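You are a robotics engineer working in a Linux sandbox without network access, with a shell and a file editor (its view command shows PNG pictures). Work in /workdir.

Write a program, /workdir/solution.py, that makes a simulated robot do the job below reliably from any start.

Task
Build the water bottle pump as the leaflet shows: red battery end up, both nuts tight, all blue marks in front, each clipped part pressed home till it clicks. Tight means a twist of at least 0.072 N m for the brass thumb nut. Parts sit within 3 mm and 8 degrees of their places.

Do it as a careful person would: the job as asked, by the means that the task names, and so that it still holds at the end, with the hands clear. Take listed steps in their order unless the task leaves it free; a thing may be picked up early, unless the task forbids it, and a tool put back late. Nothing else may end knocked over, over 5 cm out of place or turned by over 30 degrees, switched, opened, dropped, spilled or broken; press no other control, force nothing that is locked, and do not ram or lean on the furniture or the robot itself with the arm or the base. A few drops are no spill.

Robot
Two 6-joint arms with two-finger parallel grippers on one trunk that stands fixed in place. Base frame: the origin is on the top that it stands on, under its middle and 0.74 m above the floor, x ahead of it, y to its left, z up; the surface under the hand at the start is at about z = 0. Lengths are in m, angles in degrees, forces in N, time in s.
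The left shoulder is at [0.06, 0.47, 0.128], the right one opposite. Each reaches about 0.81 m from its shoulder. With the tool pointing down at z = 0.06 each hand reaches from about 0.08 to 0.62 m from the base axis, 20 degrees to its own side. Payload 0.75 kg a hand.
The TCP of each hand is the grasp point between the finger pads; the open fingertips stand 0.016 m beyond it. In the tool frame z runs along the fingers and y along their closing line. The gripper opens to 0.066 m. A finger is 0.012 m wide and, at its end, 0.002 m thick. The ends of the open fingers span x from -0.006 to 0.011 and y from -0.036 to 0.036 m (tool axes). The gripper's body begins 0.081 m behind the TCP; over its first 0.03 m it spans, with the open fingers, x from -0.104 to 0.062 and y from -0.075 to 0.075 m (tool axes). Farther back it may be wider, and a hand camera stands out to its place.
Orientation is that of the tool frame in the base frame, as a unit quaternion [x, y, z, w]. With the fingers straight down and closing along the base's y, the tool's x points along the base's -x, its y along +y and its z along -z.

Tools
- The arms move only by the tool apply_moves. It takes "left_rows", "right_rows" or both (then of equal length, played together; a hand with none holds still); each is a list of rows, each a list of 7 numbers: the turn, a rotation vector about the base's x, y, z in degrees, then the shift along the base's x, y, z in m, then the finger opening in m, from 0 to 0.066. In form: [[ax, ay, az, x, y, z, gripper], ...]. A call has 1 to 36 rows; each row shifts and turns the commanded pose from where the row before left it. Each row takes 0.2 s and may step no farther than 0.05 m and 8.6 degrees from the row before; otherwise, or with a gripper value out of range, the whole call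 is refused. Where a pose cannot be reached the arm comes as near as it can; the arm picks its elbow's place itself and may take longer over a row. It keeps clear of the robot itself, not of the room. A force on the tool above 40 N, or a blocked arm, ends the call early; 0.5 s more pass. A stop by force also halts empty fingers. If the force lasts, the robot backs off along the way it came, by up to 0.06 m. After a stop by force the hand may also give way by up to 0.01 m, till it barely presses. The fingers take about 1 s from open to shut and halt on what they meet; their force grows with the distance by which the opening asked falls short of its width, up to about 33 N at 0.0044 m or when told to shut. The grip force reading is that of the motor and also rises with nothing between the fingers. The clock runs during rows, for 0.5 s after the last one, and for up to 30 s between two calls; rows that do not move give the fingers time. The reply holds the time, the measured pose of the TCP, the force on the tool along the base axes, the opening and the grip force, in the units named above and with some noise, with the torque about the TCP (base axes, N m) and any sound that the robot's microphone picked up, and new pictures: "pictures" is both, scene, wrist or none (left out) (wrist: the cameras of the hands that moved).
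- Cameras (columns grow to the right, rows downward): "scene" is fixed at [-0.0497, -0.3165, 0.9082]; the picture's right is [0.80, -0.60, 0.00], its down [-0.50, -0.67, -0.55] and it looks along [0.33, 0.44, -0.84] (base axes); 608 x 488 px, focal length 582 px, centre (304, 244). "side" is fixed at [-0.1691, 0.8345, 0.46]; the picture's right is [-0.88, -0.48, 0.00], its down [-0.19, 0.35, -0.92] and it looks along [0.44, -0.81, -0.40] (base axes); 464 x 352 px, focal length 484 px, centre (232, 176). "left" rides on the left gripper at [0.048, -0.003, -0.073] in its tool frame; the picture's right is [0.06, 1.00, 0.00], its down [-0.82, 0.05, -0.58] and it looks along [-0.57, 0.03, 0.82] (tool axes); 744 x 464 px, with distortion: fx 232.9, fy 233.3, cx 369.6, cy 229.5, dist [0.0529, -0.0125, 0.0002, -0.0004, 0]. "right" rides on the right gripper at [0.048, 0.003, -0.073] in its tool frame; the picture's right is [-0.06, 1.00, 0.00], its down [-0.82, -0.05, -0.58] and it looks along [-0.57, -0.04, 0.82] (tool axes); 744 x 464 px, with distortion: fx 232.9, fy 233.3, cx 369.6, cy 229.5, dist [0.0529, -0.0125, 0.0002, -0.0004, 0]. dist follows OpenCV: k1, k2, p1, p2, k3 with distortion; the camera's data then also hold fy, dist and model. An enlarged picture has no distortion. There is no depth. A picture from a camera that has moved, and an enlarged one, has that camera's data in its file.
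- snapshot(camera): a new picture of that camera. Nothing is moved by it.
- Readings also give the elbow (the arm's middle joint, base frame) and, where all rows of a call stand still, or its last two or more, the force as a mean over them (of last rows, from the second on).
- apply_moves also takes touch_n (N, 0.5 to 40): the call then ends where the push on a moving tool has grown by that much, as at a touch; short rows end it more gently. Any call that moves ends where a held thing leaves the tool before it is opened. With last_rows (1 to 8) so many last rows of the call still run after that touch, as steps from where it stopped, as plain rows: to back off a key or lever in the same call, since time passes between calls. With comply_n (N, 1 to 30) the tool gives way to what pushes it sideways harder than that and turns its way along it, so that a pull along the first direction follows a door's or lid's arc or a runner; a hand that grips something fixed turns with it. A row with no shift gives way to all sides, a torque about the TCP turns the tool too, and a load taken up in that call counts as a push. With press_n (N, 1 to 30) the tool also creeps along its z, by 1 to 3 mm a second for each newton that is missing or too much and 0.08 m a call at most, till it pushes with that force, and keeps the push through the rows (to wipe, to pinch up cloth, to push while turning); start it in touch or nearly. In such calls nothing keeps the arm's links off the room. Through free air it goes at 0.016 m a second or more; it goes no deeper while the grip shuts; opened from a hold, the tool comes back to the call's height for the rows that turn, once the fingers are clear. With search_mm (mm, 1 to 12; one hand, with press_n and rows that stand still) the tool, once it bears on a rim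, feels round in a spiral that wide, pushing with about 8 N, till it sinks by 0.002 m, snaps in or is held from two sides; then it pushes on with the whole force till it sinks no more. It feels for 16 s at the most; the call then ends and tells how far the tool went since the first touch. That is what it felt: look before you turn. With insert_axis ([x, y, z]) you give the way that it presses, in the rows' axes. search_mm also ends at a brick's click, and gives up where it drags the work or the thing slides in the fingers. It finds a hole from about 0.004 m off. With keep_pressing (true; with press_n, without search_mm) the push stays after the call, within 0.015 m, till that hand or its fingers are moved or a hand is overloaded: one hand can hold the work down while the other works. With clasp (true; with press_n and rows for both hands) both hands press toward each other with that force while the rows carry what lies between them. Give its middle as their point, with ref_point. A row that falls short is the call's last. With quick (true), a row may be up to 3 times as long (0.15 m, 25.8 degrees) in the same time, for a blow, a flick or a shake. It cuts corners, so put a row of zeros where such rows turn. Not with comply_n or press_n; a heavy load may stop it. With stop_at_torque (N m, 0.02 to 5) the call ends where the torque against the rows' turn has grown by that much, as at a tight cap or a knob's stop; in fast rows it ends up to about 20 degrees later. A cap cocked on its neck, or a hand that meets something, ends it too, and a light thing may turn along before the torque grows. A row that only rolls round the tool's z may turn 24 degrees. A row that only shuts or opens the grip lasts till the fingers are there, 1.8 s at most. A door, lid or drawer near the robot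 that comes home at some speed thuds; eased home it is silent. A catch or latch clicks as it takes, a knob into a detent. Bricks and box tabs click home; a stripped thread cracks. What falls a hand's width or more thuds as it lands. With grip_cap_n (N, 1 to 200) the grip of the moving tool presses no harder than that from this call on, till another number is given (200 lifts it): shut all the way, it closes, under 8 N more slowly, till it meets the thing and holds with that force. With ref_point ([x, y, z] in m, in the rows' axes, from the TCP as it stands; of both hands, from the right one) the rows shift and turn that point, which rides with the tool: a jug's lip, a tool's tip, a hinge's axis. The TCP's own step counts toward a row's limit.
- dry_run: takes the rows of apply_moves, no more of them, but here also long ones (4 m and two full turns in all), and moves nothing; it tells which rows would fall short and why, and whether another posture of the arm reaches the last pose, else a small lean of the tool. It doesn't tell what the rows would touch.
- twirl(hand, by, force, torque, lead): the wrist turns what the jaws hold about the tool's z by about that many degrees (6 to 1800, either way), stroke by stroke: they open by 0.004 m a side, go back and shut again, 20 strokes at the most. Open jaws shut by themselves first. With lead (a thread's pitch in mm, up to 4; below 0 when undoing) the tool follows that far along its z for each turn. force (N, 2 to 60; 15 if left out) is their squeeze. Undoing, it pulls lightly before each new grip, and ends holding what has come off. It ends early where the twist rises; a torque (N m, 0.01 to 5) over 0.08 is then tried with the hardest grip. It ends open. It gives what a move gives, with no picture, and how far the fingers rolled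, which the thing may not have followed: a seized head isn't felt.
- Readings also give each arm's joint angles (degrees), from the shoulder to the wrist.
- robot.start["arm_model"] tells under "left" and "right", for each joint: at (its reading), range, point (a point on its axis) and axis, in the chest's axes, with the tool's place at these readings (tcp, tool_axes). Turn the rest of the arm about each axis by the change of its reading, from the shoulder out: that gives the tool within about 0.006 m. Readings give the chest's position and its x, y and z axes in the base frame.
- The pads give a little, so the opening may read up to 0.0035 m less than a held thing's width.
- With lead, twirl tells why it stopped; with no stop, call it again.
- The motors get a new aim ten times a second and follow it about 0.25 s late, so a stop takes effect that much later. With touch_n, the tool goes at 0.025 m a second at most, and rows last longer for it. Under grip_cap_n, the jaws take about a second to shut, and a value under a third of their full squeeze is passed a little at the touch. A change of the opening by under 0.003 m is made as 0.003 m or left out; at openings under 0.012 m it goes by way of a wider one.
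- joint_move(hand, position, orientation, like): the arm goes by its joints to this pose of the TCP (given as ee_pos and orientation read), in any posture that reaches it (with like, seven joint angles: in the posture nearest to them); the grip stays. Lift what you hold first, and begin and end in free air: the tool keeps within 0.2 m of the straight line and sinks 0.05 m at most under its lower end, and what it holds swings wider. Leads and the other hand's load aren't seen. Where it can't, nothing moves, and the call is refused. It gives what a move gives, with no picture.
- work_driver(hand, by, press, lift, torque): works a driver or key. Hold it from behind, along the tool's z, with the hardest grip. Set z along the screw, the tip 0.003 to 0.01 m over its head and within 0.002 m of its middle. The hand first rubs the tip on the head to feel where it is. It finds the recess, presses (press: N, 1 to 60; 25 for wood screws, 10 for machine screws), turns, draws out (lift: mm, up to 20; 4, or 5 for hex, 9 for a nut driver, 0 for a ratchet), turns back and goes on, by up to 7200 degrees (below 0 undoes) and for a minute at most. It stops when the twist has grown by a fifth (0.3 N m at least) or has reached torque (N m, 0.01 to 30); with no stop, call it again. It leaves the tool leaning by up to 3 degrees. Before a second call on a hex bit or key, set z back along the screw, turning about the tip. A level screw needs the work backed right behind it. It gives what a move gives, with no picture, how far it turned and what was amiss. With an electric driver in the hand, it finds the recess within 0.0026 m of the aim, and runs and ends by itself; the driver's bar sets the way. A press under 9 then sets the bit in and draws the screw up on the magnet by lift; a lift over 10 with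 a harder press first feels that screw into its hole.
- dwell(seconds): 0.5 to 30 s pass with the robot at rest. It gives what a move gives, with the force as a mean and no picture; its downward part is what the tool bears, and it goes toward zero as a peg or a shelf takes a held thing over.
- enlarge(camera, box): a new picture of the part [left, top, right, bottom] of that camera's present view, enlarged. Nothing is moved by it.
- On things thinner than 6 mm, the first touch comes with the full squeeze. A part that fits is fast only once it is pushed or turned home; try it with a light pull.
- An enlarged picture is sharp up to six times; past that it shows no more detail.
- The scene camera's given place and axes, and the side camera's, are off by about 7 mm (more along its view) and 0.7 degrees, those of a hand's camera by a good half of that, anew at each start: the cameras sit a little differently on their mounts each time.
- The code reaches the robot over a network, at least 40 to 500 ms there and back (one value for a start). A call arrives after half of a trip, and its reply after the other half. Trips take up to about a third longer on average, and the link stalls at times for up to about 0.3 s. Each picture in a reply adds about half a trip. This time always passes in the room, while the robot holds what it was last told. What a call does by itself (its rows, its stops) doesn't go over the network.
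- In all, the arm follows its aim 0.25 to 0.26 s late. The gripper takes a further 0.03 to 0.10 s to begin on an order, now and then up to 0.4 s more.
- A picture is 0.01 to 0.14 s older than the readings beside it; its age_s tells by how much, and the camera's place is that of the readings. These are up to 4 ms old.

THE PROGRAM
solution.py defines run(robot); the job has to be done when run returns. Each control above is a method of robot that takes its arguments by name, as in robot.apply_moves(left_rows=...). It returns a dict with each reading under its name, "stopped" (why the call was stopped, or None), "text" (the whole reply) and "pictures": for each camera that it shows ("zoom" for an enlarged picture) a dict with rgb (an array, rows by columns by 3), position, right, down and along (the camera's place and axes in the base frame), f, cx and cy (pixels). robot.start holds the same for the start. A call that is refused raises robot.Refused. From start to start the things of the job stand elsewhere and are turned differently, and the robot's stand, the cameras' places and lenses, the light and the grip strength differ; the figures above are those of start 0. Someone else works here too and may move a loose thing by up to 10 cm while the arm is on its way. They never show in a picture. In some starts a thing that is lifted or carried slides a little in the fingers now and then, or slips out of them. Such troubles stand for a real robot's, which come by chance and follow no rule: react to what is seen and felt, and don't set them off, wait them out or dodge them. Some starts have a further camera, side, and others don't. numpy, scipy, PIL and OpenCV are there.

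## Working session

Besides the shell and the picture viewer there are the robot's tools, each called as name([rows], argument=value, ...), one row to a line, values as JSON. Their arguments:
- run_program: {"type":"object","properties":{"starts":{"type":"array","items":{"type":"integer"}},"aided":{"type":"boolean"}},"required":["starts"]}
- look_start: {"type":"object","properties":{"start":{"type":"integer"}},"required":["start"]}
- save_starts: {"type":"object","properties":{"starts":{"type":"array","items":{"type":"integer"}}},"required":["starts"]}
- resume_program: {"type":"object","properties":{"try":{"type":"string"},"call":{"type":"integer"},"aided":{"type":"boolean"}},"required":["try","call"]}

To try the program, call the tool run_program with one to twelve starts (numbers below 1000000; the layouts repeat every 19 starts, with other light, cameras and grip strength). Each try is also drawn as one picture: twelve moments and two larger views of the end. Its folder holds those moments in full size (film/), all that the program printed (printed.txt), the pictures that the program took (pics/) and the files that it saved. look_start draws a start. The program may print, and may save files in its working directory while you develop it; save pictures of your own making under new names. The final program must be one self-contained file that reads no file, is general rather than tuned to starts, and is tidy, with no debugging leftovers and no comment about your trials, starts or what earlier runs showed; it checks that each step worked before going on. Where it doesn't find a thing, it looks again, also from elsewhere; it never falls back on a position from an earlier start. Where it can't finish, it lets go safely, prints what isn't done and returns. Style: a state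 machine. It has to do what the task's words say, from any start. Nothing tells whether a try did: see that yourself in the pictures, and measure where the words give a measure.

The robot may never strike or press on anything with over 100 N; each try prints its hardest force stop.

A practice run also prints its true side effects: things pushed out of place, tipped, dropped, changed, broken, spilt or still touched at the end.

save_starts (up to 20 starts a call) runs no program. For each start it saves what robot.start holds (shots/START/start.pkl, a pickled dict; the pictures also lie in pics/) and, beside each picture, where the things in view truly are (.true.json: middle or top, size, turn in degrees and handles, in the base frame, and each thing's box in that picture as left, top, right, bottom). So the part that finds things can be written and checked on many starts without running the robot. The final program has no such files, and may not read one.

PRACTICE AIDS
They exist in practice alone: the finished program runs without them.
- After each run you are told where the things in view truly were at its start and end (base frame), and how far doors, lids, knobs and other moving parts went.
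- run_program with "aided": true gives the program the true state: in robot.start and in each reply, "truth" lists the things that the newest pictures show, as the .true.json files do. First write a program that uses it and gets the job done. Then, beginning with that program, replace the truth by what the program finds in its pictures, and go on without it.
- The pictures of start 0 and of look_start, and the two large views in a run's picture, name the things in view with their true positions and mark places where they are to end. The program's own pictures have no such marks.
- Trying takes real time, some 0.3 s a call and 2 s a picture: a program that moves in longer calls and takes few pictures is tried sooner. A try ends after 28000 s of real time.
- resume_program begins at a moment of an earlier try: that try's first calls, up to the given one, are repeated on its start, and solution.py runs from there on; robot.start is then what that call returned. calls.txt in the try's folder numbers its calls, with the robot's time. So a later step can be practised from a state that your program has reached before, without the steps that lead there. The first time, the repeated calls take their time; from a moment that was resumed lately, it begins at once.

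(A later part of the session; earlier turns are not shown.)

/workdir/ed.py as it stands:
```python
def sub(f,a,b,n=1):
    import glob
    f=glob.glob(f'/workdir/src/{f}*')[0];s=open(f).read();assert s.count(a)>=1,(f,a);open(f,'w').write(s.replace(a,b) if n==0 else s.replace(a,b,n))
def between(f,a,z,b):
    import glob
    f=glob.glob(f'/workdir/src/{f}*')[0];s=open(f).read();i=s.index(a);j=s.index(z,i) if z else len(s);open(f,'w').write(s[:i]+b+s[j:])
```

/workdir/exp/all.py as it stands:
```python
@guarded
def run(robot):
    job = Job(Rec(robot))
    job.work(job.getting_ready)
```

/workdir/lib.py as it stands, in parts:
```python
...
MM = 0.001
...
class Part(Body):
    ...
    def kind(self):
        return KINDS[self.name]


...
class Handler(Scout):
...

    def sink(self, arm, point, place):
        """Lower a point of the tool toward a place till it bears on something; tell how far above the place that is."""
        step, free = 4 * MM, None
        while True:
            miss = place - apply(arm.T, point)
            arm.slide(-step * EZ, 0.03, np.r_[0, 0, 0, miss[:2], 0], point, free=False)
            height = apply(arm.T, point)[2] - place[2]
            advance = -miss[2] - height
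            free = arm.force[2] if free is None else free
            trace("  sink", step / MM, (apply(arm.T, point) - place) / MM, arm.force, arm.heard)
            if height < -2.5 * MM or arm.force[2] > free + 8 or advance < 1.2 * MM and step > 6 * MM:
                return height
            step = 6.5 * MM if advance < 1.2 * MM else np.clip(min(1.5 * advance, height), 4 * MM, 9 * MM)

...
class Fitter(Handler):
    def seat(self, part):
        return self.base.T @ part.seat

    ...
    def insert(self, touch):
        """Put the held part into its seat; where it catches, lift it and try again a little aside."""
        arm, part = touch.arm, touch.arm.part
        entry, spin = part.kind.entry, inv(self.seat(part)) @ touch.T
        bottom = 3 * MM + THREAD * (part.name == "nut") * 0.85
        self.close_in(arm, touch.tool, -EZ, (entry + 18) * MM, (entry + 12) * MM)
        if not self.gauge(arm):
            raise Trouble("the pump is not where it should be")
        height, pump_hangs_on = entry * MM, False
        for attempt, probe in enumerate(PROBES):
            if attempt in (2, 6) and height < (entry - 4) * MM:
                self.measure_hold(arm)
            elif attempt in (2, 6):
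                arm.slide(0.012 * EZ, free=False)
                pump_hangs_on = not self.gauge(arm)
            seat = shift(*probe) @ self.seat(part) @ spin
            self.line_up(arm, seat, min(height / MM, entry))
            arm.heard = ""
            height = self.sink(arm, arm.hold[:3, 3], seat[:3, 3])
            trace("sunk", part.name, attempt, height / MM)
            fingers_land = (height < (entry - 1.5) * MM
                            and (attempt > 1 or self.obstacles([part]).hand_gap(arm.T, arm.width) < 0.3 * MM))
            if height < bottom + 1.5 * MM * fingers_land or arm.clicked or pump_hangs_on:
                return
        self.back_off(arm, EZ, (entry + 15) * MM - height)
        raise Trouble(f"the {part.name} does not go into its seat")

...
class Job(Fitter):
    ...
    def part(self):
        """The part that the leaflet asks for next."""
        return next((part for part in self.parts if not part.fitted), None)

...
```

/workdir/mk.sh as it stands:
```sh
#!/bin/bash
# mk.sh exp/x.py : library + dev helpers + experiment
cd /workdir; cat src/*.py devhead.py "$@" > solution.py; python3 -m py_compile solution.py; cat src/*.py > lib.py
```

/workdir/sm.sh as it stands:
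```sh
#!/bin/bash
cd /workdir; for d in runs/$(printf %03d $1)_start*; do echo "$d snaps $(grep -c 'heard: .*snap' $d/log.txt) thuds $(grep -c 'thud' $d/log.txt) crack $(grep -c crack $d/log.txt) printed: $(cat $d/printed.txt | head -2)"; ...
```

```bash
cd /workdir; cat src/e_arm.py
```

```text
# ---------------------------------------------------------------------------
# Arms: calibration of joints and camera, and moves that allow for sag and friction
# ---------------------------------------------------------------------------

WIDE_OPEN = 0.066
ROW_UNITS = np.repeat([DEG, 1], 3)
FINGER = lofted((15.7, -2.8, 7.8, 0, 2), (0, -10.5, 11.5, 0.3, 8), (-20, -20, 18.5, 2.4, 16.5), (-48, -31, 28, 5, 26.5),
                (-78, -22, 19, 6, 26.5))
PALM = [lofted((-72, -37, 25, -80, 80), (-105, -37, 25, -80, 80)),
        lofted((-63, 38, 66, -15, 15), (-100, 20, 66, -15, 15), (-135, 0, 25, -15, 15)),
        lofted((-88, -112, -30, -28, 28), (-145, -122, -30, -28, 28)),
        lofted((-100, -42, 42, -42, 42), (-250, -42, 42, -42, 42))]


def fingers(opening):
    return [(FINGER + EY * opening / 2) * [1, side, 1] for side in (1, -1)]


@lru_cache(maxsize=None)
def hand_hulls(opening_mm):
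    return Hulls(*fingers(opening_mm * MM), *PALM)


class Trouble(Exception):
    """A step did not work out."""


def carry_twist(lever):
    """The matrix that restates a twist about a point `lever` farther on."""
    matrix = np.eye(6)
    matrix[3:, :3] = np.cross(np.eye(3), lever).T
    return matrix


def paced(length, speed):
    """Marks along a way, one for each row, that close up toward its end."""
    left, step = [0.0], min(3 * MM, 0.2 * speed)
    while left[-1] + 1.7 * step < length or left[-1] + 0.2 * speed < length:
        left.append(left[-1] + step)
        step = min(2.5 * step, 0.2 * speed)
    return length - np.array(left[::-1])


class Calibration:
    """The errors of an arm's joint zeros, of its stand and of its camera's mount."""

    DOUBT = np.r_[np.array([1, 0.6, 0.6, 3, 3, 3, 0.4, 0.4, 1.5]) * DEG, np.array([15, 15, 5]) * MM,
                  np.full(3, 0.5 * DEG), np.full(3, 5 * MM)]
    FLOOR = spread_of(0.06, 0.15)

    def __init__(self, chain, mount):
        self.chain, self.drawn_mount, self.sightings = chain, mount, []
        self.spread = np.diag(self.DOUBT ** 2)
        self.adopt(np.zeros(18))

    def adopt(self, errors):
        shoulder = shift(*self.chain.shoulder)
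        self.errors, self.zeros = errors, errors[:6]
        self.stand = nudged(shoulder, errors[6:12]) @ inv(shoulder)
        self.mount = nudged(self.drawn_mount, errors[12:])

    def tool(self, q):
        return self.stand @ self.chain.forward(q + self.zeros)

    def influence(self, q, point):
        """How the errors move a frame at `point` that rides with the camera."""
        T = self.tool(q)
        return np.hstack([carry_twist(point - T[:3, 3]) @ self.chain.jacobian(q + self.zeros),
                          carry_twist(point - self.chain.shoulder),
                          carry_twist(point - apply(T, self.mount[:3, 3])) @ np.kron(np.eye(2), T[:3, :3])])

    def doubt(self, q, point):
        J = self.influence(q, point)
        return J @ self.spread @ J.T + self.FLOOR

    def add(self, q, seen, known, spread):
        """Learn from a thing whose pose is `known` and that the camera has `seen` in its own frame."""
        self.sightings.append((q, seen, known, inv(spread + self.FLOOR)))
        for trust in (1e6, 1e6, 100, 20, 20):
            H = np.diag(self.DOUBT ** -2)
            g = -H @ self.errors
            for q, seen, known, weight in self.sightings:
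                miss = twist_between(self.tool(q) @ self.mount @ seen, known)
                weight = weight / (1 + miss @ weight @ miss / trust)
                J = self.influence(q, known[:3, 3])
                H, g = H + J.T @ weight @ J, g + J.T @ weight @ miss
            self.adopt(self.errors + np.linalg.solve(H, g))
        self.spread = inv(H)


class Arm:
    SAG = np.array([0, 2.4, 2.3, 5, 2, 0]) * DEG
    FRICTION = np.array([0.31, 0.1, 0.1, 0.2, 0.17, 0.25]) * DEG
    LOAD_FRICTION = np.array([0, 1.3, 1.4, 0, 0, 0]) * DEG
    STIFFNESS = np.array([150, 320, 300, 25, 75, 20])

    def __init__(self, robot, name):
        start = robot.start
        self.robot, self.name = robot, name
        self.chain = Chain(start["arm_model"][name], np.array(start["chest position"]))
        self.lens, self.grey, self.heard = start["pictures"][name], 0.0, ""
        self.note(start)
        self.calibration = Calibration(self.chain, inv(self.chain.forward(self.q)) @ camera_pose(self.lens))
        self.aim, self.goal, self.astray, self.opening, self.rows = self.q, self.q, True, WIDE_OPEN, []
        self.remainder, self.trim, self.lessons, self.snags = np.zeros(6), np.zeros(6), 0, []
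        self.part, self.hold, self.grasp = None, None, None

    def note(self, reply):
        R = Rotation.from_quat(reply[self.name + "_orientation"]).as_matrix()
        self.q = self.chain.inverse(pose(R, reply[self.name + "_ee_pos"]))
        self.width, self.force, self.torque = (np.array(reply[f"{self.name}_{key}"])[()]
                                               for key in ("grip_width", "contact_force", "ft_torque"))
        self.reply = reply
        self.heard += reply.get("heard", "")

    @property
    def T(self):
        return self.calibration.tool(self.q)

    @property
    def camera(self):
        return self.T @ self.calibration.mount

    @property
    def hand(self):
        return Body(hand_hulls(round(self.width / MM)), self.T)

    @property
    def clicked(self):
        return "snap" in self.heard or "click" in self.heard

    @property
    def load(self):
        return Body(self.part.shape, self.T @ self.hold)

    def forearm(self, q):
        """Points along the forearm's axis."""
        points = apply(self.calibration.stand, self.chain.links(q + self.calibration.zeros)[1])
        return np.linspace(points[2], points[3], 8)

    def joints(self, T):
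        """The readings at which the tool has the pose (or poses) T, and the room that the joints have there."""
        q = self.chain.inverse(inv(self.calibration.stand) @ T)
        read = q - self.calibration.zeros
        return read, np.minimum(self.chain.room(read), q[..., 2] - self.chain.crook - 6 * DEG)

    def play(self, q):
        """The middle and the half width of the band in which the joints may rest beside their aims."""
        T, points, axes = self.chain.links(q)
        levers = (np.cross(EZ, apply(T, -0.1 * EZ) - points) * axes).sum(1)
        return self.SAG * levers + self.trim, self.FRICTION + self.LOAD_FRICTION * np.abs(levers)

    def aim_for(self, q, ways=0):
        sag, friction = self.play(q)
        return q - sag + ways * friction

    def rows_to(self, start, aim):
        step = twist_between(self.chain.forward(start), self.chain.forward(aim))
        only_rolls = (start == aim)[:5].all()
        if norm(step[:3]) > (23 if only_rolls else 8.5) * DEG or norm(step[3:]) > 0.049:
            return self.rows_to(start, (start + aim) / 2) + self.rows_to((start + aim) / 2, aim)
        # The robot rounds each row; what that takes off is carried over to the next.
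        steps = self.remainder + step / ROW_UNITS
        row = np.r_[steps[:3].round(2), steps[3:].round(4)]
        self.remainder = steps - row
        return [[*row.tolist(), float(self.opening)]]

    def queue(self, aims):
        """Add a row for each of some joint aims to those that are to be played."""
        for aim in aims:
            self.rows += self.rows_to(self.aim, aim)
            self.aim = aim

    def send(self, aims, **options):
        self.queue(aims)
        rows, self.rows = self.rows, []
        for first in range(0, len(rows), 36):
            self.note(self.robot.apply_moves(**{self.name + "_rows": rows[first:first + 36]}, **options))
            if self.reply["stopped"] or "out of reach" in self.reply["text"]:
                self.aim, self.astray = self.aim_for(self.q), True
                raise Trouble(self.reply["stopped"] or f"the {self.name} arm has fallen short")

    def take_aim(self):
        """Make the commanded pose known by commanding the present one; only in free air."""
        aim = self.aim_for(self.q)
        T = self.chain.forward(aim)
        self.note(self.robot.joint_move(hand=self.name, position=T[:3, 3].tolist(), like=self.chain.to_reading(aim),
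                                        orientation=Rotation.from_matrix(T[:3, :3]).as_quat().tolist()))
        self.aim, self.astray = aim, False

    def follow(self, path, speed=0.22):
        """Go through joint readings, slowing down toward the last."""
        self.trim, self.lessons, self.goal = np.zeros(6), 0, path[-1]
        if self.astray:
            self.take_aim()
        path = np.array([self.q, *path])
        legs = np.diff(path, axis=0)
        twists = np.array([self.chain.jacobian(q + leg / 2) @ leg for q, leg in zip(path, legs)])
        marks = np.r_[0, np.cumsum(np.maximum(norm(twists[:, 3:]), 0.32 * norm(twists[:, :3])) + 1e-9)]
        aims = []
        for mark in paced(marks[-1], speed):
            i = min(np.searchsorted(marks, mark), len(legs)) - 1
            q = path[i] + legs[i] * (mark - marks[i]) / (marks[i + 1] - marks[i])
            aims.append(self.aim_for(q, np.sign(legs[i])))
        self.send(aims + aims[-1:])

    def slide(self, move, speed=0.08, first=np.zeros(6), point=FINGERTIP, free=True):
        """Move a point of the tool by the twist `first` at once and then by `move` in a straight line."""
        T, q, aims = nudged(self.chain.forward(self.aim), first * [1, 1, 1, 0, 0, 0]), self.q, []
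        aim, start = self.chain.inverse(T), apply(self.T, point) + first[3:]
        for mark in [*paced(norm(move), speed), norm(move)]:
            (sag, friction), tool = self.play(q), self.calibration.tool(q)
            J = (carry_twist(tool[:3, :3] @ point) @ self.chain.jacobian(q + self.calibration.zeros))[3:]
            steer = inv(self.chain.jacobian(aim))[:, 3:]
            wanted, across = start + mark * unit(move) - apply(tool, point), unit(J[:, 0])
            lead = np.zeros(3)
            if abs(wanted @ across) < 0.25 * MM:
                wanted -= across * (wanted @ across)
                lead = across * (q - sag - aim)[0] / (steer[0] @ across)
            for _ in range(200):
                rest = aim + steer @ lead + sag
                miss = wanted - J @ (np.clip(q, rest - friction, rest + friction) - q)
                if norm(miss) < 0.15 * MM:
                    break
                lead += 0.5 * miss
                if norm(lead) > 0.1:
                    raise Trouble(f"the {self.name} arm is at the end of its reach")
            T = shift(*lead) @ T
            aim = self.chain.inverse(T)
            q = np.clip(q, aim + sag - friction, aim + sag + friction)
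            aims.append(aim)
        self.send(aims)
        if free:
            self.lessons += 1
            self.trim += (self.q - q) / min(self.lessons + 0.3, 3)

    def approach(self, goal, way, stops, point=FINGERTIP):
        """Bring the tool toward a pose along a line, correcting one of its points at each distance (mm) in `stops`."""
        for left in np.array(stops) * MM:
            miss = apply(goal, point) - left * way - apply(self.T, point)
            askew = twist_between(self.T, goal)[:3]
            askew *= self.lessons == 1 and norm(askew) > 0.7 * DEG
            self.slide(way * (miss @ way), first=np.r_[askew, miss - way * (miss @ way)], point=point)
            trace("  approach", left / MM, (apply(self.T, point) - apply(goal, point) + left * way) / MM, twist_between(goal, self.T)[:3] / DEG, self.force)
            miss = apply(goal, point) - left * way - apply(self.T, point)
            if self.lessons > 1 and norm(miss - way * min(miss @ way, 0)) > 7 * MM:
                raise Trouble(f"the {self.name} hand has met something")

    def bear_down(self, T, force):
        """Push the fingertips down with a force, at the height that they have, over their place in the pose T."""
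        T = shift(z=(apply(self.T, FINGERTIP) - apply(T, FINGERTIP))[2]) @ T
        q = self.joints(T)[0]
        J = carry_twist(T[:3, :3] @ FINGERTIP) @ self.chain.jacobian(q + self.calibration.zeros)
        give = -force * J[5] / self.STIFFNESS
        self.send(list(np.linspace(self.aim, self.aim_for(q, np.tanh(give / self.play(q)[1])) + give, 4)[1:]))

    def nudge(self, move):
        """Begin the next move by drawing the fingertips a little aside; it takes a roll to shake them there."""
        J = (carry_twist(self.T[:3, :3] @ FINGERTIP) @ self.chain.jacobian(self.q + self.calibration.zeros))[3:]
        give = (J / self.STIFFNESS * [0, 1, 1, 1, 1, 0]).T
        self.queue([self.aim + give @ np.linalg.solve(J @ give, move)])

    def relax(self):
        """Begin the next move by no longer pushing on anything."""
        self.queue([self.aim_for(self.q)])

    def roll_to(self, roll, rows=1, **options):
        self.send([np.r_[self.aim[:5], step] for step in np.linspace(self.aim[5], roll, rows + 1)[1:]], **options)

    def grip(self, opening, wait=True):
        self.opening = opening
        (self.send if wait else self.queue)([self.aim])

    def wait(self, seconds):
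        self.note(self.robot.dwell(seconds=seconds))

    def view(self, points):
        """An enlarged picture of the hand's camera that just holds the points, with the fingers masked."""
        lens, local = self.lens, apply(inv(self.camera), points)
        rays = local[:, :2] / np.maximum(local[:, 2:], 0.01)
        square = np.minimum((rays ** 2).sum(1, keepdims=True), 4)
        bulge = 1 + lens["dist"][0] * square + lens["dist"][1] * square ** 2
        pixels = rays * bulge * lens["f"] + [lens["cx"], lens["cy"]]
        full = np.array(lens["rgb"].shape[1::-1])
        size = np.clip(np.ptp(pixels, axis=0), full[1] / 6, full)
        corner = np.clip((pixels.min(0) + pixels.max(0) - size) / 2, 0, full - size)
        for _ in range(4):
            before = self.T[:3, 3]
            picture = self.robot.enlarge(camera=self.name,
                                         box=np.r_[corner, corner + size].tolist())["pictures"]["zoom"]
            self.q = self.chain.inverse(camera_pose(picture) @ inv(self.calibration.drawn_mount))
            if norm(self.T[:3, 3] - before) < 0.8 * MM:
                break
        masks = [np.vstack([ball(corner, 0.6 * MM) for corner in apply(self.T, finger)])
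                 for finger in fingers(self.width)]
        return View(picture, self.camera, masks, self.grey)
```

```bash
cd /workdir; python3 - <<'E'
from ed import *
sub('i_','''    def sink(self, arm, point, place):
        """Lower a point of the tool toward a place till it bears on something; tell how far above the place that is."""
''','''    def sink(self, arm, point, place, enough=-2.5 * MM):
        """Lower a point of the tool toward a place till it bears on something or is low enough; tell its height."""
''')
sub('i_','if height < -2.5 * MM or arm.force','if height < enough or arm.force')
sub('j_','height = self.sink(arm, arm.hold[:3, 3], seat[:3, 3])','height = self.sink(arm, arm.hold[:3, 3], seat[:3, 3], (2 if part.kind.pushes else -2.5) * MM)')
E
./mk.sh exp/all.py; cp -r src src_ctx13a
```

```text
(no output)
```

run_program(starts=[105,106,107,108,109,110,111,112,113,114,115,116])

```text
start 105: the program ran to its end; ended at 1826 s after 952 calls; force stops 0; side effects: none; picture: runs/047_start105/film.png
truly, at the start (base frame, m): red valve middle [0.343, 0.157, 0.017], turned 37.0 degrees; blue battery middle [0.31, 0.185, 0.042], turned -90.0 degrees; white spacer middle [0.31, 0.25, 0.043], turned -90.0 degrees; white spacer middle [0.31, 0.31, 0.043], turned -90.0 degrees; green circuit board middle [0.395, 0.25, 0.027], turned -90.0 degrees; blue lamp ring middle [0.102, -0.135, 0.004], turned 158.0 degrees; pump head middle [0.302, 0.38, 0.02], turned 173.0 degrees; pump motor middle [0.257, 0.386, 0.021], turned 13.0 degrees; brass thumb nut middle [0.258, 0.003, 0.014], turned -179.0 degrees; brass thumb nut middle [0.239, -0.124, 0.014], turned -177.0 degrees; black pump shell middle [0.42, -0.071, 0.038],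 turned 25.0 degrees; grey pump lid middle [0.32, -0.05, 0.022], turned -90.0 degrees; silver key middle [0.277, -0.15, 0.017], turned 124.0 degrees; steel spout middle [0.382, -0.186, 0.016], turned 142.0 degrees; tea towel middle [0.291, 0.532, 0.02], its own corners [[0.404, 0.457, 0.029], [0.404, 0.606, 0.005], [0.19, 0.606, 0.005], [0.182, 0.461, 0.024]], 25% lying open; white towel tub middle [0.293, 0.53, 0.025], turned -90.0 degrees
truly, at the end (base frame, m): red valve middle [0.345, 0.095, 0.057], turned -8.0 degrees; blue battery middle [0.345, 0.069, 0.082], turned 45.0 degrees; white spacer middle [0.345, 0.119, 0.082], turned 32.0 degrees; white spacer middle [0.345, 0.05, 0.082], turned -155.0 degrees; green circuit board middle [0.345, 0.084, 0.121], turned -91.0 degrees; blue lamp ring middle [0.346, 0.069, 0.153], turned -144.0 degrees; pump head middle [0.345, 0.095, 0.066], turned -82.0 degrees; pump motor middle [0.345, 0.095, 0.092], turned 75.0 degrees; brass thumb nut middle [0.345, 0.05, 0.123], turned -53.0 degrees; brass thumb nut middle [0.345, 0.118, 0.123], turned -156.0 degrees; black pump shell middle [0.345, 0.084, 0.09], turned -90.0 degrees; grey pump lid middle [0.345, 0.084, 0.145], turned -88.0 degrees; silver key middle [0.346, 0.068, 0.16], turned -176.0 degrees; steel spout middle [0.343, 0.143, 0.177], turned -89.0 degrees; tea towel middle [0.291, 0.532, 0.02], its own corners [[0.404, 0.457, 0.029], [0.404, 0.606, 0.005], [0.19, 0.606, 0.005], [0.182, 0.461, 0.024]], 25% lying open; white towel tub middle [0.293, 0.53, 0.025], turned -90.0 degrees

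start 106: the program ran to its end; ended at 734 s after 269 calls; force stops 0; side effects: none; picture: runs/047_start106/film.png
truly, at the start (base frame, m): red valve middle [0.272, 0.296, 0.017], turned 65.0 degrees; blue battery middle [0.31, 0.185, 0.042], turned -90.0 degrees; white spacer middle [0.31, 0.25, 0.043], turned -90.0 degrees; white spacer middle [0.31, 0.31, 0.043], turned -90.0 degrees; green circuit board middle [0.395, 0.25, 0.027], turned -90.0 degrees; blue lamp ring middle [0.28, -0.158, 0.013], turned -55.0 degrees; pump head middle [0.481, 0.248, 0.013], turned 90.0 degrees; pump motor middle [0.406, 0.359, 0.021], turned -65.0 degrees; brass thumb nut middle [0.24, -0.015, 0.014], turned -90.0 degrees; brass thumb nut middle [0.225, -0.123, 0.014], turned 25.0 degrees; black pump shell middle [0.458, 0.132, 0.038], turned -118.0 degrees; grey pump lid middle [0.124, -0.117, 0.013], turned 133.0 degrees; silver key middle [0.306, -0.243, 0.008], turned 65.0 degrees; steel spout middle [0.428, -0.185, 0.015], turned 40.0 degrees; pump base middle [0.345, 0.085, 0.067], turned -90.0 degrees; pump parts board middle [0.325, 0.085, 0.026], turned -90.0 degrees
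truly, at the end (base frame, m): red valve middle [0.346, 0.095, 0.057], turned 139.0 degrees; blue battery middle [0.345, 0.069, 0.082], turned -136.0 degrees; white spacer middle [0.31, 0.25, 0.043], turned -90.0 degrees; white spacer middle [0.31, 0.31, 0.043], turned -90.0 degrees; green circuit board middle [0.395, 0.25, 0.027], turned -90.0 degrees; blue lamp ring middle [0.28, -0.158, 0.013], turned -55.0 degrees; pump head middle [0.506, 0.245, 0.013], turned 85.0 degrees; pump motor middle [0.406, 0.359, 0.021], turned -65.0 degrees; brass thumb nut middle [0.24, -0.015, 0.014], turned -90.0 degrees; brass thumb nut middle [0.225, -0.123, 0.014], turned 25.0 degrees; black pump shell middle [0.458, 0.132, 0.038], turned -118.0 degrees; grey pump lid middle [0.124, -0.117, 0.013], turned 133.0 degrees; silver key middle [0.306, -0.243, 0.008], turned 65.0 degrees; steel spout middle [0.428, -0.185, 0.015], turned 40.0 degrees; tea towel middle [0.291, 0.532, 0.02], its own corners [[0.404, 0.457, 0.029], [0.404, 0.606, 0.005], [0.19, 0.606, 0.005], [0.182, 0.461, 0.024]], 25% lying open; white towel tub middle [0.293, 0.53, 0.025], turned -90.0 degrees
Not finished (there is no way to bring the head to its seat). Not fitted: head, motor, spacer, spacer, circuit, nut, nut, shell, lid, spout, ring, key

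start 107: the program ran to its end; ended at 1861 s after 918 calls; force stops 0; side effects: none; picture: runs/047_start107/film.png
truly, at the start (base frame, m): red valve middle [0.278, 0.197, 0.017], turned -72.0 degrees; blue battery middle [0.31, 0.135, 0.042], turned -90.0 degrees; white spacer middle [0.31, 0.2, 0.043], turned -90.0 degrees; white spacer middle [0.31, 0.26, 0.043], turned -90.0 degrees; green circuit board middle [0.395, 0.2, 0.027], turned -90.0 degrees; blue lamp ring middle [0.118, -0.203, 0.004], turned -168.0 degrees; pump head middle [0.163, 0.354, 0.013], turned -127.0 degrees; pump motor middle [0.208, 0.133, 0.021], turned -57.0 degrees; brass thumb nut middle [0.24, -0.065, 0.014], turned -90.0 degrees; brass thumb nut middle [0.24, -0.12, 0.014], turned -90.0 degrees; black pump shell middle [0.433, -0.13, 0.038], turned -178.0 degrees; grey pump lid middle [0.32, -0.1, 0.022], turned -90.0 degrees; silver key middle [0.321, -0.291, 0.008], turned -176.0 degrees; steel spout middle [0.385, -0.215, 0.016], turned -171.0 degrees; pump base middle [0.345, 0.035, 0.067], turned -90.0 degrees; pump parts board middle [0.325, 0.035, 0.026], turned -90.0 degrees
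truly, at the end (base frame, m): red valve middle [0.345, 0.046, 0.057], turned 17.0 degrees; blue battery middle [0.345, 0.02, 0.082], turned -14.0 degrees; white spacer middle [0.345, 0.069, 0.082], turned -133.0 degrees; white spacer middle [0.345, 0.002, 0.082], turned -37.0 degrees; green circuit board middle [0.345, 0.035, 0.121], turned -91.0 degrees; blue lamp ring middle [0.345, 0.019, 0.153], turned 28.0 degrees; pump motor middle [0.345, 0.047, 0.092], turned 80.0 degrees; brass thumb nut middle [0.345, 0.07, 0.123], turned -71.0 degrees; brass thumb nut middle [0.345, 0.002, 0.123], turned -178.0 degrees; black pump shell middle [0.345, 0.036, 0.09], turned -91.0 degrees; grey pump lid middle [0.345, 0.036, 0.145], turned -90.0 degrees; silver key middle [0.345, 0.02, 0.16], turned -55.0 degrees; steel spout middle [0.346, 0.094, 0.177], turned -90.0 degrees; tea towel middle [0.291, 0.482, 0.02], its own corners [[0.404, 0.407, 0.029], [0.404, 0.556, 0.005], [0.19, 0.556, 0.005], [0.182, 0.411, 0.024]], 25% lying open; white towel tub middle [0.293, 0.48, 0.025], turned -90.0 degrees; teal vegetable brush middle [0.287, 0.686, 0.012], turned -178.0 degrees

start 108: the program ran to its end; ended at 1994 s after 944 calls; force stops 0; side effects: none; picture: runs/047_start108/film.png
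truly, at the start (base frame, m): red valve middle [0.253, 0.326, 0.017], turned -168.0 degrees; blue battery middle [0.291, 0.198, 0.042], turned 102.0 degrees; white spacer middle [0.31, 0.25, 0.043], turned -90.0 degrees; white spacer middle [0.31, 0.31, 0.043], turned -90.0 degrees; green circuit board middle [0.395, 0.25, 0.027], turned -90.0 degrees; blue lamp ring middle [0.349, -0.128, 0.013], turned -88.0 degrees; pump head middle [0.386, 0.337, 0.02], turned 35.0 degrees; pump motor middle [0.366, 0.175, 0.021], turned 150.0 degrees; brass thumb nut middle [0.269, -0.031, 0.014], turned 159.0 degrees; brass thumb nut middle [0.251, -0.122, 0.014], turned -123.0 degrees; black pump shell middle [0.436, -0.029, 0.038], turned -178.0 degrees; grey pump lid middle [0.32, -0.05, 0.022], turned -90.0 degrees; silver key middle [0.196, -0.155, 0.017], turned -171.0 degrees; steel spout middle [0.395, -0.165, 0.038], turned -90.0 degrees; pump base middle [0.345, 0.085, 0.067], turned -90.0 degrees; pump parts board middle [0.325, 0.085, 0.026], turned -90.0 degrees
truly, at the end (base frame, m): red valve middle [0.346, 0.096, 0.057], turned 58.0 degrees; blue battery middle [0.345, 0.07, 0.082], turned -122.0 degrees; white spacer middle [0.345, 0.119, 0.082], turned -147.0 degrees; white spacer middle [0.345, 0.051, 0.082], turned -151.0 degrees; green circuit board middle [0.344, 0.084, 0.121], turned -89.0 degrees; blue lamp ring middle [0.346, 0.07, 0.153], turned -134.0 degrees; pump head middle [0.345, 0.096, 0.066], turned 153.0 degrees; pump motor middle [0.345, 0.096, 0.092], turned 79.0 degrees; brass thumb nut middle [0.345, 0.119, 0.123], turned -134.0 degrees; brass thumb nut middle [0.345, 0.051, 0.123], turned -22.0 degrees; black pump shell middle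 [0.345, 0.085, 0.09], turned -90.0 degrees; grey pump lid middle [0.345, 0.085, 0.145], turned -90.0 degrees; silver key middle [0.345, 0.069, 0.16], turned 175.0 degrees; steel spout middle [0.345, 0.144, 0.177], turned -90.0 degrees; tea towel middle [0.291, 0.532, 0.02], its own corners [[0.404, 0.457, 0.029], [0.404, 0.606, 0.005], [0.19, 0.606, 0.005], [0.182, 0.461, 0.024]], 25% lying open; white towel tub middle [0.293, 0.53, 0.025], turned -90.0 degrees

start 109: the program ran to its end; ended at 1754 s after 918 calls; force stops 0; side effects: none; picture: runs/047_start109/film.png
truly, at the start (base frame, m): red valve middle [0.25, 0.023, 0.017], turned -121.0 degrees; blue battery middle [0.31, 0.185, 0.042], turned -90.0 degrees; white spacer middle [0.31, 0.25, 0.043], turned -90.0 degrees; white spacer middle [0.31, 0.31, 0.043], turned -90.0 degrees; green circuit board middle [0.395, 0.25, 0.027], turned -90.0 degrees; blue lamp ring middle [0.271, -0.158, 0.013], turned -169.0 degrees; pump head middle [0.254, 0.287, 0.02], turned 23.0 degrees; pump motor middle [0.274, 0.091, 0.021], turned -155.0 degrees; brass thumb nut middle [0.24, -0.015, 0.014], turned -90.0 degrees; brass thumb nut middle [0.246, -0.109, 0.014], turned 174.0 degrees; black pump shell middle [0.414, -0.025, 0.038], turned 82.0 degrees; grey pump lid middle [0.32, -0.05, 0.022], turned -90.0 degrees; silver key middle [0.14, -0.152, 0.008], turned -67.0 degrees; steel spout middle [0.439, -0.14, 0.014], turned 134.0 degrees; pump base middle [0.345, 0.085, 0.067], turned -90.0 degrees; pump parts board middle [0.325, 0.085, 0.026], turned -90.0 degrees
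truly, at the end (base frame, m): red valve middle [0.346, 0.095, 0.057], turned -15.0 degrees; blue battery middle [0.345, 0.069, 0.082], turned -138.0 degrees; white spacer middle [0.344, 0.05, 0.082], turned -133.0 degrees; white spacer middle [0.345, 0.119, 0.082], turned 32.0 degrees; green circuit board middle [0.344, 0.085, 0.121], turned -91.0 degrees; blue lamp ring middle [0.344, 0.07, 0.153], turned 52.0 degrees; pump head middle [0.345, 0.096, 0.066], turned 171.0 degrees; pump motor middle [0.345, 0.096, 0.092], turned 81.0 degrees; brass thumb nut middle [0.346, 0.119, 0.123], turned 13.0 degrees; brass thumb nut middle [0.344, 0.051, 0.123], turned 45.0 degrees; black pump shell middle [0.345, 0.085, 0.09], turned -94.0 degrees; grey pump lid middle [0.345, 0.085, 0.145], turned -92.0 degrees; silver key middle [0.344, 0.069, 0.16], turned -49.0 degrees; steel spout middle [0.345, 0.143, 0.177], turned -89.0 degrees; tea towel middle [0.291, 0.532, 0.02], its own corners [[0.404, 0.457, 0.029], [0.404, 0.606, 0.005], [0.19, 0.606, 0.005], [0.182, 0.461, 0.024]], 25% lying open; white towel tub middle [0.293, 0.53, 0.025], turned -90.0 degrees

start 110: the program ran to its end; ended at 1772 s after 941 calls; force stops 0; side effects: none; picture: runs/047_start110/film.png
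truly, at the start (base frame, m): red valve middle [0.294, 0.128, 0.017], turned -22.0 degrees; blue battery middle [0.31, 0.185, 0.042], turned -90.0 degrees; white spacer middle [0.31, 0.25, 0.043], turned -90.0 degrees; white spacer middle [0.31, 0.31, 0.043], turned -90.0 degrees; green circuit board middle [0.395, 0.25, 0.027], turned -90.0 degrees; blue lamp ring middle [0.344, -0.239, 0.009], turned 163.0 degrees; pump head middle [0.177, 0.267, 0.015], turned -84.0 degrees; pump motor middle [0.202, 0.203, 0.021], turned 27.0 degrees; brass thumb nut middle [0.256, -0.041, 0.014], turned -76.0 degrees; brass thumb nut middle [0.247, -0.082, 0.014], turned -60.0 degrees; black pump shell middle [0.381, -0.158, 0.056], turned 177.0 degrees; grey pump lid middle [0.169, -0.069, 0.018], turned 88.0 degrees; silver key middle [0.256, -0.167, 0.016], turned -174.0 degrees; steel spout middle [0.416, 0.094, 0.016], turned 120.0 degrees; pump base middle [0.345, 0.085, 0.067], turned -90.0 degrees; pump parts board middle [0.325, 0.085, 0.026], turned -90.0 degrees
truly, at the end (base frame, m): red valve middle [0.345, 0.096, 0.058], turned -96.0 degrees; blue battery middle [0.345, 0.069, 0.082], turned -132.0 degrees; white spacer middle [0.346, 0.118, 0.082], turned 39.0 degrees; white spacer middle [0.345, 0.051, 0.082], turned -150.0 degrees; green circuit board middle [0.344, 0.085, 0.121], turned -91.0 degrees; blue lamp ring middle [0.345, 0.069, 0.153], turned -69.0 degrees; pump head middle [0.345, 0.096, 0.066], turned 7.0 degrees; pump motor middle [0.345, 0.096, 0.092], turned 114.0 degrees; brass thumb nut middle [0.345, 0.051, 0.123], turned -12.0 degrees; brass thumb nut middle [0.345, 0.119, 0.123], turned -19.0 degrees; black pump shell middle [0.345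, 0.085, 0.09], turned -93.0 degrees; grey pump lid middle [0.345, 0.085, 0.145], turned -92.0 degrees; silver key middle [0.344, 0.069, 0.16], turned -112.0 degrees; steel spout middle [0.347, 0.144, 0.177], turned -91.0 degrees; tea towel middle [0.291, 0.532, 0.02], its own corners [[0.404, 0.457, 0.029], [0.404, 0.606, 0.005], [0.19, 0.606, 0.005], [0.182, 0.461, 0.024]], 25% lying open; white towel tub middle [0.293, 0.53, 0.025], turned -90.0 degrees

start 111: the program ran to its end; ended at 671 s after 332 calls; force stops 0; side effects: none; picture: runs/047_start111/film.png
truly, at the start (base frame, m): red valve middle [0.362, 0.17, 0.017], turned -103.0 degrees; blue battery middle [0.291, 0.173, 0.042], turned 65.0 degrees; white spacer middle [0.31, 0.25, 0.043], turned -90.0 degrees; white spacer middle [0.31, 0.31, 0.043], turned -90.0 degrees; green circuit board middle [0.395, 0.25, 0.027], turned -90.0 degrees; blue lamp ring middle [0.35, -0.227, 0.012], turned -68.0 degrees; pump head middle [0.14, 0.346, 0.011], turned -77.0 degrees; pump motor middle [0.271, 0.116, 0.021], turned 1.0 degrees; brass thumb nut middle [0.264, -0.018, 0.014], turned 3.0 degrees; brass thumb nut middle [0.26, -0.098, 0.014], turned 44.0 degrees; black pump shell middle [0.444, 0.083, 0.038], turned 77.0 degrees; grey pump lid middle [0.32, -0.05, 0.022], turned -90.0 degrees; silver key middle [0.265, -0.136, 0.017], turned -27.0 degrees; steel spout middle [0.469, -0.097, 0.011], turned -99.0 degrees; green staff t-shirt middle [0.588, 0.398, 0.048], its own corners (two of the hem, then the upper outer ends) [[0.682, 0.406, 0.008], [0.578, 0.378, 0.006], [0.668, 0.527, 0.016], [0.657, 0.338, 0.005]], the middle of its top edge [0.477, 0.43, 0.008],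 12% lying open; tea towel middle [0.291, 0.532, 0.02], its own corners [[0.404, 0.457, 0.029], [0.404, 0.606, 0.005], [0.19, 0.606, 0.005], [0.182, 0.461, 0.024]], 25% lying open
truly, at the end (base frame, m): red valve middle [0.345, 0.095, 0.058], turned 127.0 degrees; blue battery middle [0.345, 0.07, 0.082], turned 34.0 degrees; white spacer middle [0.31, 0.25, 0.043], turned -90.0 degrees; white spacer middle [0.31, 0.31, 0.043], turned -90.0 degrees; green circuit board middle [0.395, 0.25, 0.027], turned -90.0 degrees; blue lamp ring middle [0.35, -0.228, 0.012], turned -68.0 degrees; pump head middle [0.345, 0.096, 0.066], turned -65.0 degrees; pump motor middle [0.271, 0.117, 0.021], turned 82.0 degrees; brass thumb nut middle [0.264, -0.018, 0.014], turned 3.0 degrees; brass thumb nut middle [0.26, -0.098, 0.014], turned 44.0 degrees; black pump shell middle [0.444, 0.083, 0.038], turned 77.0 degrees; grey pump lid middle [0.32, -0.05, 0.022], turned -90.0 degrees; silver key middle [0.265, -0.136, 0.017], turned -27.0 degrees; steel spout middle [0.469, -0.097, 0.011], turned -99.0 degrees; tea towel middle [0.291, 0.532, 0.02], its own corners [[0.404, 0.457, 0.029], [0.404, 0.606, 0.005], [0.19, 0.606, 0.005], [0.182, 0.461, 0.024]], 25% lying open; white towel tub middle [0.293, 0.53, 0.025], turned -90.0 degrees
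Not finished (the left arm has no clear way). Not fitted: motor, spacer, spacer, circuit, nut, nut, shell, lid, spout, ring, key

start 112: the program ran to its end; ended at 1968 s after 1018 calls; force stops 0; side effects: none; picture: runs/047_start112/film.png
truly, at the start (base frame, m): red valve middle [0.446, 0.244, 0.017], turned -175.0 degrees; blue battery middle [0.298, 0.159, 0.042], turned -98.0 degrees; white spacer middle [0.31, 0.2, 0.043], turned -90.0 degrees; white spacer middle [0.31, 0.26, 0.043], turned -90.0 degrees; green circuit board middle [0.395, 0.2, 0.027], turned -90.0 degrees; blue lamp ring middle [0.352, -0.251, 0.013], turned 2.0 degrees; pump head middle [0.364, 0.333, 0.02], turned 56.0 degrees; pump motor middle [0.248, 0.32, 0.021], turned 52.0 degrees; brass thumb nut middle [0.24, -0.065, 0.014], turned -90.0 degrees; brass thumb nut middle [0.24, -0.12, 0.014], turned -90.0 degrees; black pump shell middle [0.448, 0.023, 0.038], turned -126.0 degrees; grey pump lid middle [0.319, -0.087, 0.022], turned 31.0 degrees; silver key middle [0.314, -0.191, 0.017], turned 33.0 degrees; steel spout middle [0.435, -0.09, 0.016], turned -152.0 degrees; pump base middle [0.345, 0.035, 0.067], turned -90.0 degrees; pump parts board middle [0.325, 0.035, 0.026], turned -90.0 degrees
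truly, at the end (base frame, m): red valve middle [0.345, 0.045, 0.058], turned 94.0 degrees; blue battery middle [0.345, 0.019, 0.082], turned -122.0 degrees; white spacer middle [0.345, 0.0, 0.082], turned -30.0 degrees; white spacer middle [0.345, 0.068, 0.082], turned -149.0 degrees; green circuit board middle [0.344, 0.034, 0.121], turned -91.0 degrees; blue lamp ring middle [0.346, 0.018, 0.153], turned -58.0 degrees; pump head middle [0.345, 0.046, 0.066], turned -6.0 degrees; pump motor middle [0.345, 0.046, 0.092], turned 83.0 degrees; brass thumb nut middle [0.345, 0.001, 0.123], turned 120.0 degrees; brass thumb nut middle [0.345, 0.069, 0.123], turned 60.0 degrees; black pump shell middle [0.345, 0.035, 0.09], turned -92.0 degrees; grey pump lid middle [0.345, 0.035, 0.145], turned -90.0 degrees; silver key middle [0.345, 0.019, 0.16], turned -26.0 degrees; steel spout middle [0.345, 0.094, 0.177], turned -90.0 degrees; tea towel middle [0.291, 0.482, 0.02], its own corners [[0.404, 0.407, 0.029], [0.404, 0.556, 0.005], [0.19, 0.556, 0.005], [0.182, 0.411, 0.024]], 25% lying open; white towel tub middle [0.293, 0.48, 0.025], turned -90.0 degrees

start 113: the program ran to its end; ended at 1806 s after 937 calls; force stops 0; side effects: none; picture: runs/047_start113/film.png
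truly, at the start (base frame, m): red valve middle [0.264, 0.114, 0.017], turned -128.0 degrees; blue battery middle [0.31, 0.135, 0.042], turned -90.0 degrees; white spacer middle [0.31, 0.2, 0.043], turned -90.0 degrees; white spacer middle [0.31, 0.26, 0.043], turned -90.0 degrees; green circuit board middle [0.395, 0.2, 0.027], turned -90.0 degrees; blue lamp ring middle [0.316, -0.284, 0.01], turned 106.0 degrees; pump head middle [0.284, 0.051, 0.02], turned 11.0 degrees; pump motor middle [0.195, 0.182, 0.021], turned 28.0 degrees; brass thumb nut middle [0.24, -0.065, 0.014], turned -90.0 degrees; brass thumb nut middle [0.24, -0.12, 0.014], turned -90.0 degrees; black pump shell middle [0.458, -0.015, 0.038], turned 96.0 degrees; grey pump lid middle [0.332, -0.149, 0.022], turned -55.0 degrees; silver key middle [0.204, -0.176, 0.017], turned -95.0 degrees; steel spout middle [0.439, -0.129, 0.016], turned -114.0 degrees; pump base middle [0.345, 0.035, 0.067], turned -90.0 degrees; pump parts board middle [0.325, 0.035, 0.026], turned -90.0 degrees
truly, at the end (base frame, m): red valve middle [0.345, 0.046, 0.057], turned -39.0 degrees; blue battery middle [0.345, 0.02, 0.082], turned -75.0 degrees; white spacer middle [0.346, 0.069, 0.082], turned 43.0 degrees; white spacer middle [0.345, 0.001, 0.082], turned 122.0 degrees; green circuit board middle [0.345, 0.035, 0.121], turned -91.0 degrees; blue lamp ring middle [0.346, 0.019, 0.153], turned -134.0 degrees; pump head middle [0.345, 0.046, 0.066], turned -59.0 degrees; pump motor middle [0.345, 0.046, 0.092], turned 81.0 degrees; brass thumb nut middle [0.345, 0.069, 0.123], turned -52.0 degrees; brass thumb nut middle [0.345, 0.001, 0.123], turned -135.0 degrees; black pump shell middle [0.345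, 0.035, 0.09], turned -90.0 degrees; grey pump lid middle [0.345, 0.035, 0.145], turned -89.0 degrees; silver key middle [0.346, 0.019, 0.16], turned 66.0 degrees; steel spout middle [0.344, 0.094, 0.177], turned -89.0 degrees; tea towel middle [0.291, 0.482, 0.02], its own corners [[0.404, 0.407, 0.029], [0.404, 0.556, 0.005], [0.19, 0.556, 0.005], [0.182, 0.411, 0.024]], 25% lying open; white towel tub middle [0.293, 0.48, 0.025], turned -90.0 degrees

start 114: the program ran to its end; ended at 2097 s after 1045 calls; force stops 0; side effects: none; picture: runs/047_start114/film.png
truly, at the start (base frame, m): red valve middle [0.343, 0.182, 0.017], turned -21.0 degrees; blue battery middle [0.297, 0.214, 0.042], turned 35.0 degrees; white spacer middle [0.31, 0.25, 0.043], turned -90.0 degrees; white spacer middle [0.31, 0.31, 0.043], turned -90.0 degrees; green circuit board middle [0.395, 0.25, 0.027], turned -90.0 degrees; blue lamp ring middle [0.327, -0.161, 0.013], turned -132.0 degrees; pump head middle [0.277, 0.409, 0.016], turned -47.0 degrees; pump motor middle [0.408, 0.337, 0.021], turned -145.0 degrees; brass thumb nut middle [0.24, -0.015, 0.014], turned -90.0 degrees; brass thumb nut middle [0.24, -0.07, 0.014], turned -90.0 degrees; black pump shell middle [0.437, -0.036, 0.038], turned 108.0 degrees; grey pump lid middle [0.312, -0.068, 0.022], turned -74.0 degrees; silver key middle [0.165, -0.171, 0.008], turned 10.0 degrees; steel spout middle [0.461, -0.191, 0.013], turned -1.0 degrees; tea towel middle [0.291, 0.532, 0.02], its own corners [[0.404, 0.457, 0.029], [0.404, 0.606, 0.005], [0.19, 0.606, 0.005], [0.182, 0.461, 0.024]], 25% lying open; white towel tub middle [0.293, 0.53, 0.025], turned -90.0 degrees
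truly, at the end (base frame, m): red valve middle [0.346, 0.095, 0.058], turned -65.0 degrees; blue battery middle [0.345, 0.069, 0.082], turned -168.0 degrees; white spacer middle [0.344, 0.05, 0.082], turned -139.0 degrees; white spacer middle [0.346, 0.118, 0.082], turned -146.0 degrees; green circuit board middle [0.345, 0.084, 0.121], turned -92.0 degrees; blue lamp ring middle [0.345, 0.068, 0.153], turned 0.0 degrees; pump head middle [0.345, 0.095, 0.066], turned 122.0 degrees; pump motor middle [0.345, 0.095, 0.092], turned 81.0 degrees; brass thumb nut middle [0.345, 0.05, 0.123], turned -102.0 degrees; brass thumb nut middle [0.346, 0.118, 0.123], turned 179.0 degrees; black pump shell middle [0.345, 0.084, 0.09], turned -90.0 degrees; grey pump lid middle [0.345, 0.084, 0.145], turned -90.0 degrees; silver key middle [0.345, 0.068, 0.16], turned -101.0 degrees; steel spout middle [0.345, 0.143, 0.177], turned -90.0 degrees; tea towel middle [0.291, 0.532, 0.02], its own corners [[0.404, 0.457, 0.029], [0.404, 0.606, 0.005], [0.19, 0.606, 0.005], [0.182, 0.461, 0.024]], 25% lying open; white towel tub middle [0.293, 0.53, 0.025], turned -90.0 degrees

start 115: the program ran to its end; ended at 1893 s after 1011 calls; force stops 0; side effects: none; picture: runs/047_start115/film.png
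truly, at the start (base frame, m): red valve middle [0.258, 0.033, 0.017], turned 173.0 degrees; blue battery middle [0.3, 0.205, 0.042], turned 109.0 degrees; white spacer middle [0.31, 0.25, 0.043], turned -90.0 degrees; white spacer middle [0.31, 0.31, 0.043], turned -90.0 degrees; green circuit board middle [0.395, 0.25, 0.027], turned -90.0 degrees; blue lamp ring middle [0.354, -0.236, 0.009], turned 103.0 degrees; pump head middle [0.203, 0.235, 0.02], turned -34.0 degrees; pump motor middle [0.422, 0.345, 0.021], turned -33.0 degrees; brass thumb nut middle [0.269, -0.051, 0.014], turned 146.0 degrees; brass thumb nut middle [0.256, -0.093, 0.014], turned -54.0 degrees; black pump shell middle [0.453, 0.046, 0.038], turned 82.0 degrees; grey pump lid middle [0.32, -0.05, 0.022], turned -90.0 degrees; silver key middle [0.279, -0.147, 0.017], turned -37.0 degrees; steel spout middle [0.465, -0.122, 0.013], turned -98.0 degrees; pump base middle [0.345, 0.085, 0.067], turned -90.0 degrees; pump parts board middle [0.325, 0.085, 0.026], turned -90.0 degrees
truly, at the end (base frame, m): red valve middle [0.346, 0.096, 0.058], turned -80.0 degrees; blue battery middle [0.346, 0.069, 0.082], turned -98.0 degrees; white spacer middle [0.346, 0.118, 0.082], turned 32.0 degrees; white spacer middle [0.345, 0.051, 0.082], turned 24.0 degrees; green circuit board middle [0.345, 0.085, 0.121], turned -91.0 degrees; blue lamp ring middle [0.346, 0.069, 0.153], turned -73.0 degrees; pump head middle [0.346, 0.096, 0.066], turned 114.0 degrees; pump motor middle [0.346, 0.096, 0.092], turned 76.0 degrees; brass thumb nut middle [0.346, 0.051, 0.123], turned 154.0 degrees; brass thumb nut middle [0.345, 0.119, 0.123], turned -82.0 degrees; black pump shell middle [0.346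, 0.085, 0.09], turned -91.0 degrees; grey pump lid middle [0.346, 0.085, 0.145], turned -91.0 degrees; silver key middle [0.345, 0.069, 0.16], turned 75.0 degrees; steel spout middle [0.347, 0.144, 0.177], turned -92.0 degrees; tea towel middle [0.291, 0.532, 0.02], its own corners [[0.404, 0.457, 0.029], [0.404, 0.606, 0.005], [0.19, 0.606, 0.005], [0.182, 0.461, 0.024]], 25% lying open; white towel tub middle [0.293, 0.53, 0.025], turned -90.0 degrees

start 116: the program ran to its end; ended at 1885 s after 997 calls; force stops 0; side effects: none; picture: runs/047_start116/film.png
truly, at the start (base frame, m): red valve middle [0.284, 0.089, 0.017], turned -16.0 degrees; blue battery middle [0.296, 0.21, 0.042], turned -46.0 degrees; white spacer middle [0.31, 0.25, 0.043], turned -90.0 degrees; white spacer middle [0.31, 0.31, 0.043], turned -90.0 degrees; green circuit board middle [0.395, 0.25, 0.027], turned -90.0 degrees; blue lamp ring middle [0.352, -0.177, 0.013], turned 150.0 degrees; pump head middle [0.253, 0.183, 0.02], turned 93.0 degrees; pump motor middle [0.231, 0.431, 0.012], turned -140.0 degrees; brass thumb nut middle [0.24, -0.015, 0.014], turned -90.0 degrees; brass thumb nut middle [0.238, -0.114, 0.014], turned -102.0 degrees; black pump shell middle [0.447, -0.019, 0.038], turned -28.0 degrees; grey pump lid middle [0.32, -0.05, 0.022], turned -90.0 degrees; silver key middle [0.167, -0.127, 0.008], turned 61.0 degrees; steel spout middle [0.469, -0.115, 0.011], turned 142.0 degrees; pump base middle [0.345, 0.085, 0.067], turned -90.0 degrees; pump parts board middle [0.325, 0.085, 0.026], turned -90.0 degrees
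truly, at the end (base frame, m): red valve middle [0.345, 0.096, 0.057], turned 75.0 degrees; blue battery middle [0.345, 0.069, 0.082], turned 107.0 degrees; white spacer middle [0.344, 0.118, 0.082], turned 41.0 degrees; white spacer middle [0.345, 0.051, 0.082], turned -158.0 degrees; green circuit board middle [0.344, 0.084, 0.121], turned -89.0 degrees; blue lamp ring middle [0.344, 0.068, 0.153], turned 14.0 degrees; pump head middle [0.345, 0.096, 0.066], turned -119.0 degrees; pump motor middle [0.345, 0.096, 0.092], turned -132.0 degrees; brass thumb nut middle [0.345, 0.051, 0.123], turned -41.0 degrees; brass thumb nut middle [0.345, 0.119, 0.123], turned -179.0 degrees; black pump shell middle [0.345, 0.085, 0.09], turned -91.0 degrees; grey pump lid middle [0.345, 0.085, 0.145], turned -90.0 degrees; silver key middle [0.345, 0.069, 0.16], turned 67.0 degrees; steel spout middle [0.345, 0.144, 0.177], turned -89.0 degrees; tea towel middle [0.291, 0.532, 0.02], its own corners [[0.404, 0.457, 0.029], [0.404, 0.606, 0.005], [0.19, 0.607, 0.005], [0.181, 0.462, 0.024]], 25% lying open; white towel tub middle [0.293, 0.53, 0.025], turned -90.0 degrees
```

```bash
cd /workdir; ./sm.sh 47 | awk '!s[substr($0,8)]++ || /^runs/'
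```

```text
runs/047_start105 snaps 6 thuds 0 crack 0 printed: 
   470 TROUBLE the nut has been moved
   478 TROUBLE the nut was not where it was expected
runs/047_start106 snaps 0 thuds 0 crack 0 printed: Not finished (there is no way to bring the head to its seat). Not fitted: head, motor, spacer, spacer, circuit, nut, nut, shell, lid, spout, ring, key
   174 TROUBLE the head was not where it was expected
   181 TROUBLE there is no way to bring the head to its seat
runs/047_start107 snaps 6 thuds 0 crack 0 printed: 
runs/047_start108 snaps 6 thuds 0 crack 0 printed: 
   855 TROUBLE the ring has been moved
   863 TROUBLE the ring was not where it was expected
runs/047_start109 snaps 6 thuds 0 crack 0 printed: 
   708 TROUBLE the lid was not where it was expected
runs/047_start110 snaps 6 thuds 0 crack 0 printed: 
   393 TROUBLE the left hand has met something
   575 TROUBLE the shell was not where it was expected
runs/047_start111 snaps 1 thuds 0 crack 0 printed: Not finished (the left arm has no clear way). Not fitted: motor, spacer, spacer, circuit, nut, nut, shell, lid, spout, ring, key
   239 TROUBLE the left arm has no clear way
runs/047_start112 snaps 6 thuds 0 crack 0 printed: 
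   427 TROUBLE stopped in row 8 (right hand): the held thing left the tool; the commanded pose is now the measured one
   656 TROUBLE the fingers do not get round the nut
runs/047_start113 snaps 6 thuds 0 crack 0 printed: 
runs/047_start114 snaps 6 thuds 0 crack 0 printed: 
   986 TROUBLE the key was not where it was expected
runs/047_start115 snaps 6 thuds 0 crack 0 printed: 
runs/047_start116 snaps 6 thuds 0 crack 0 printed: 
   224 TROUBLE the left arm has fallen short
```

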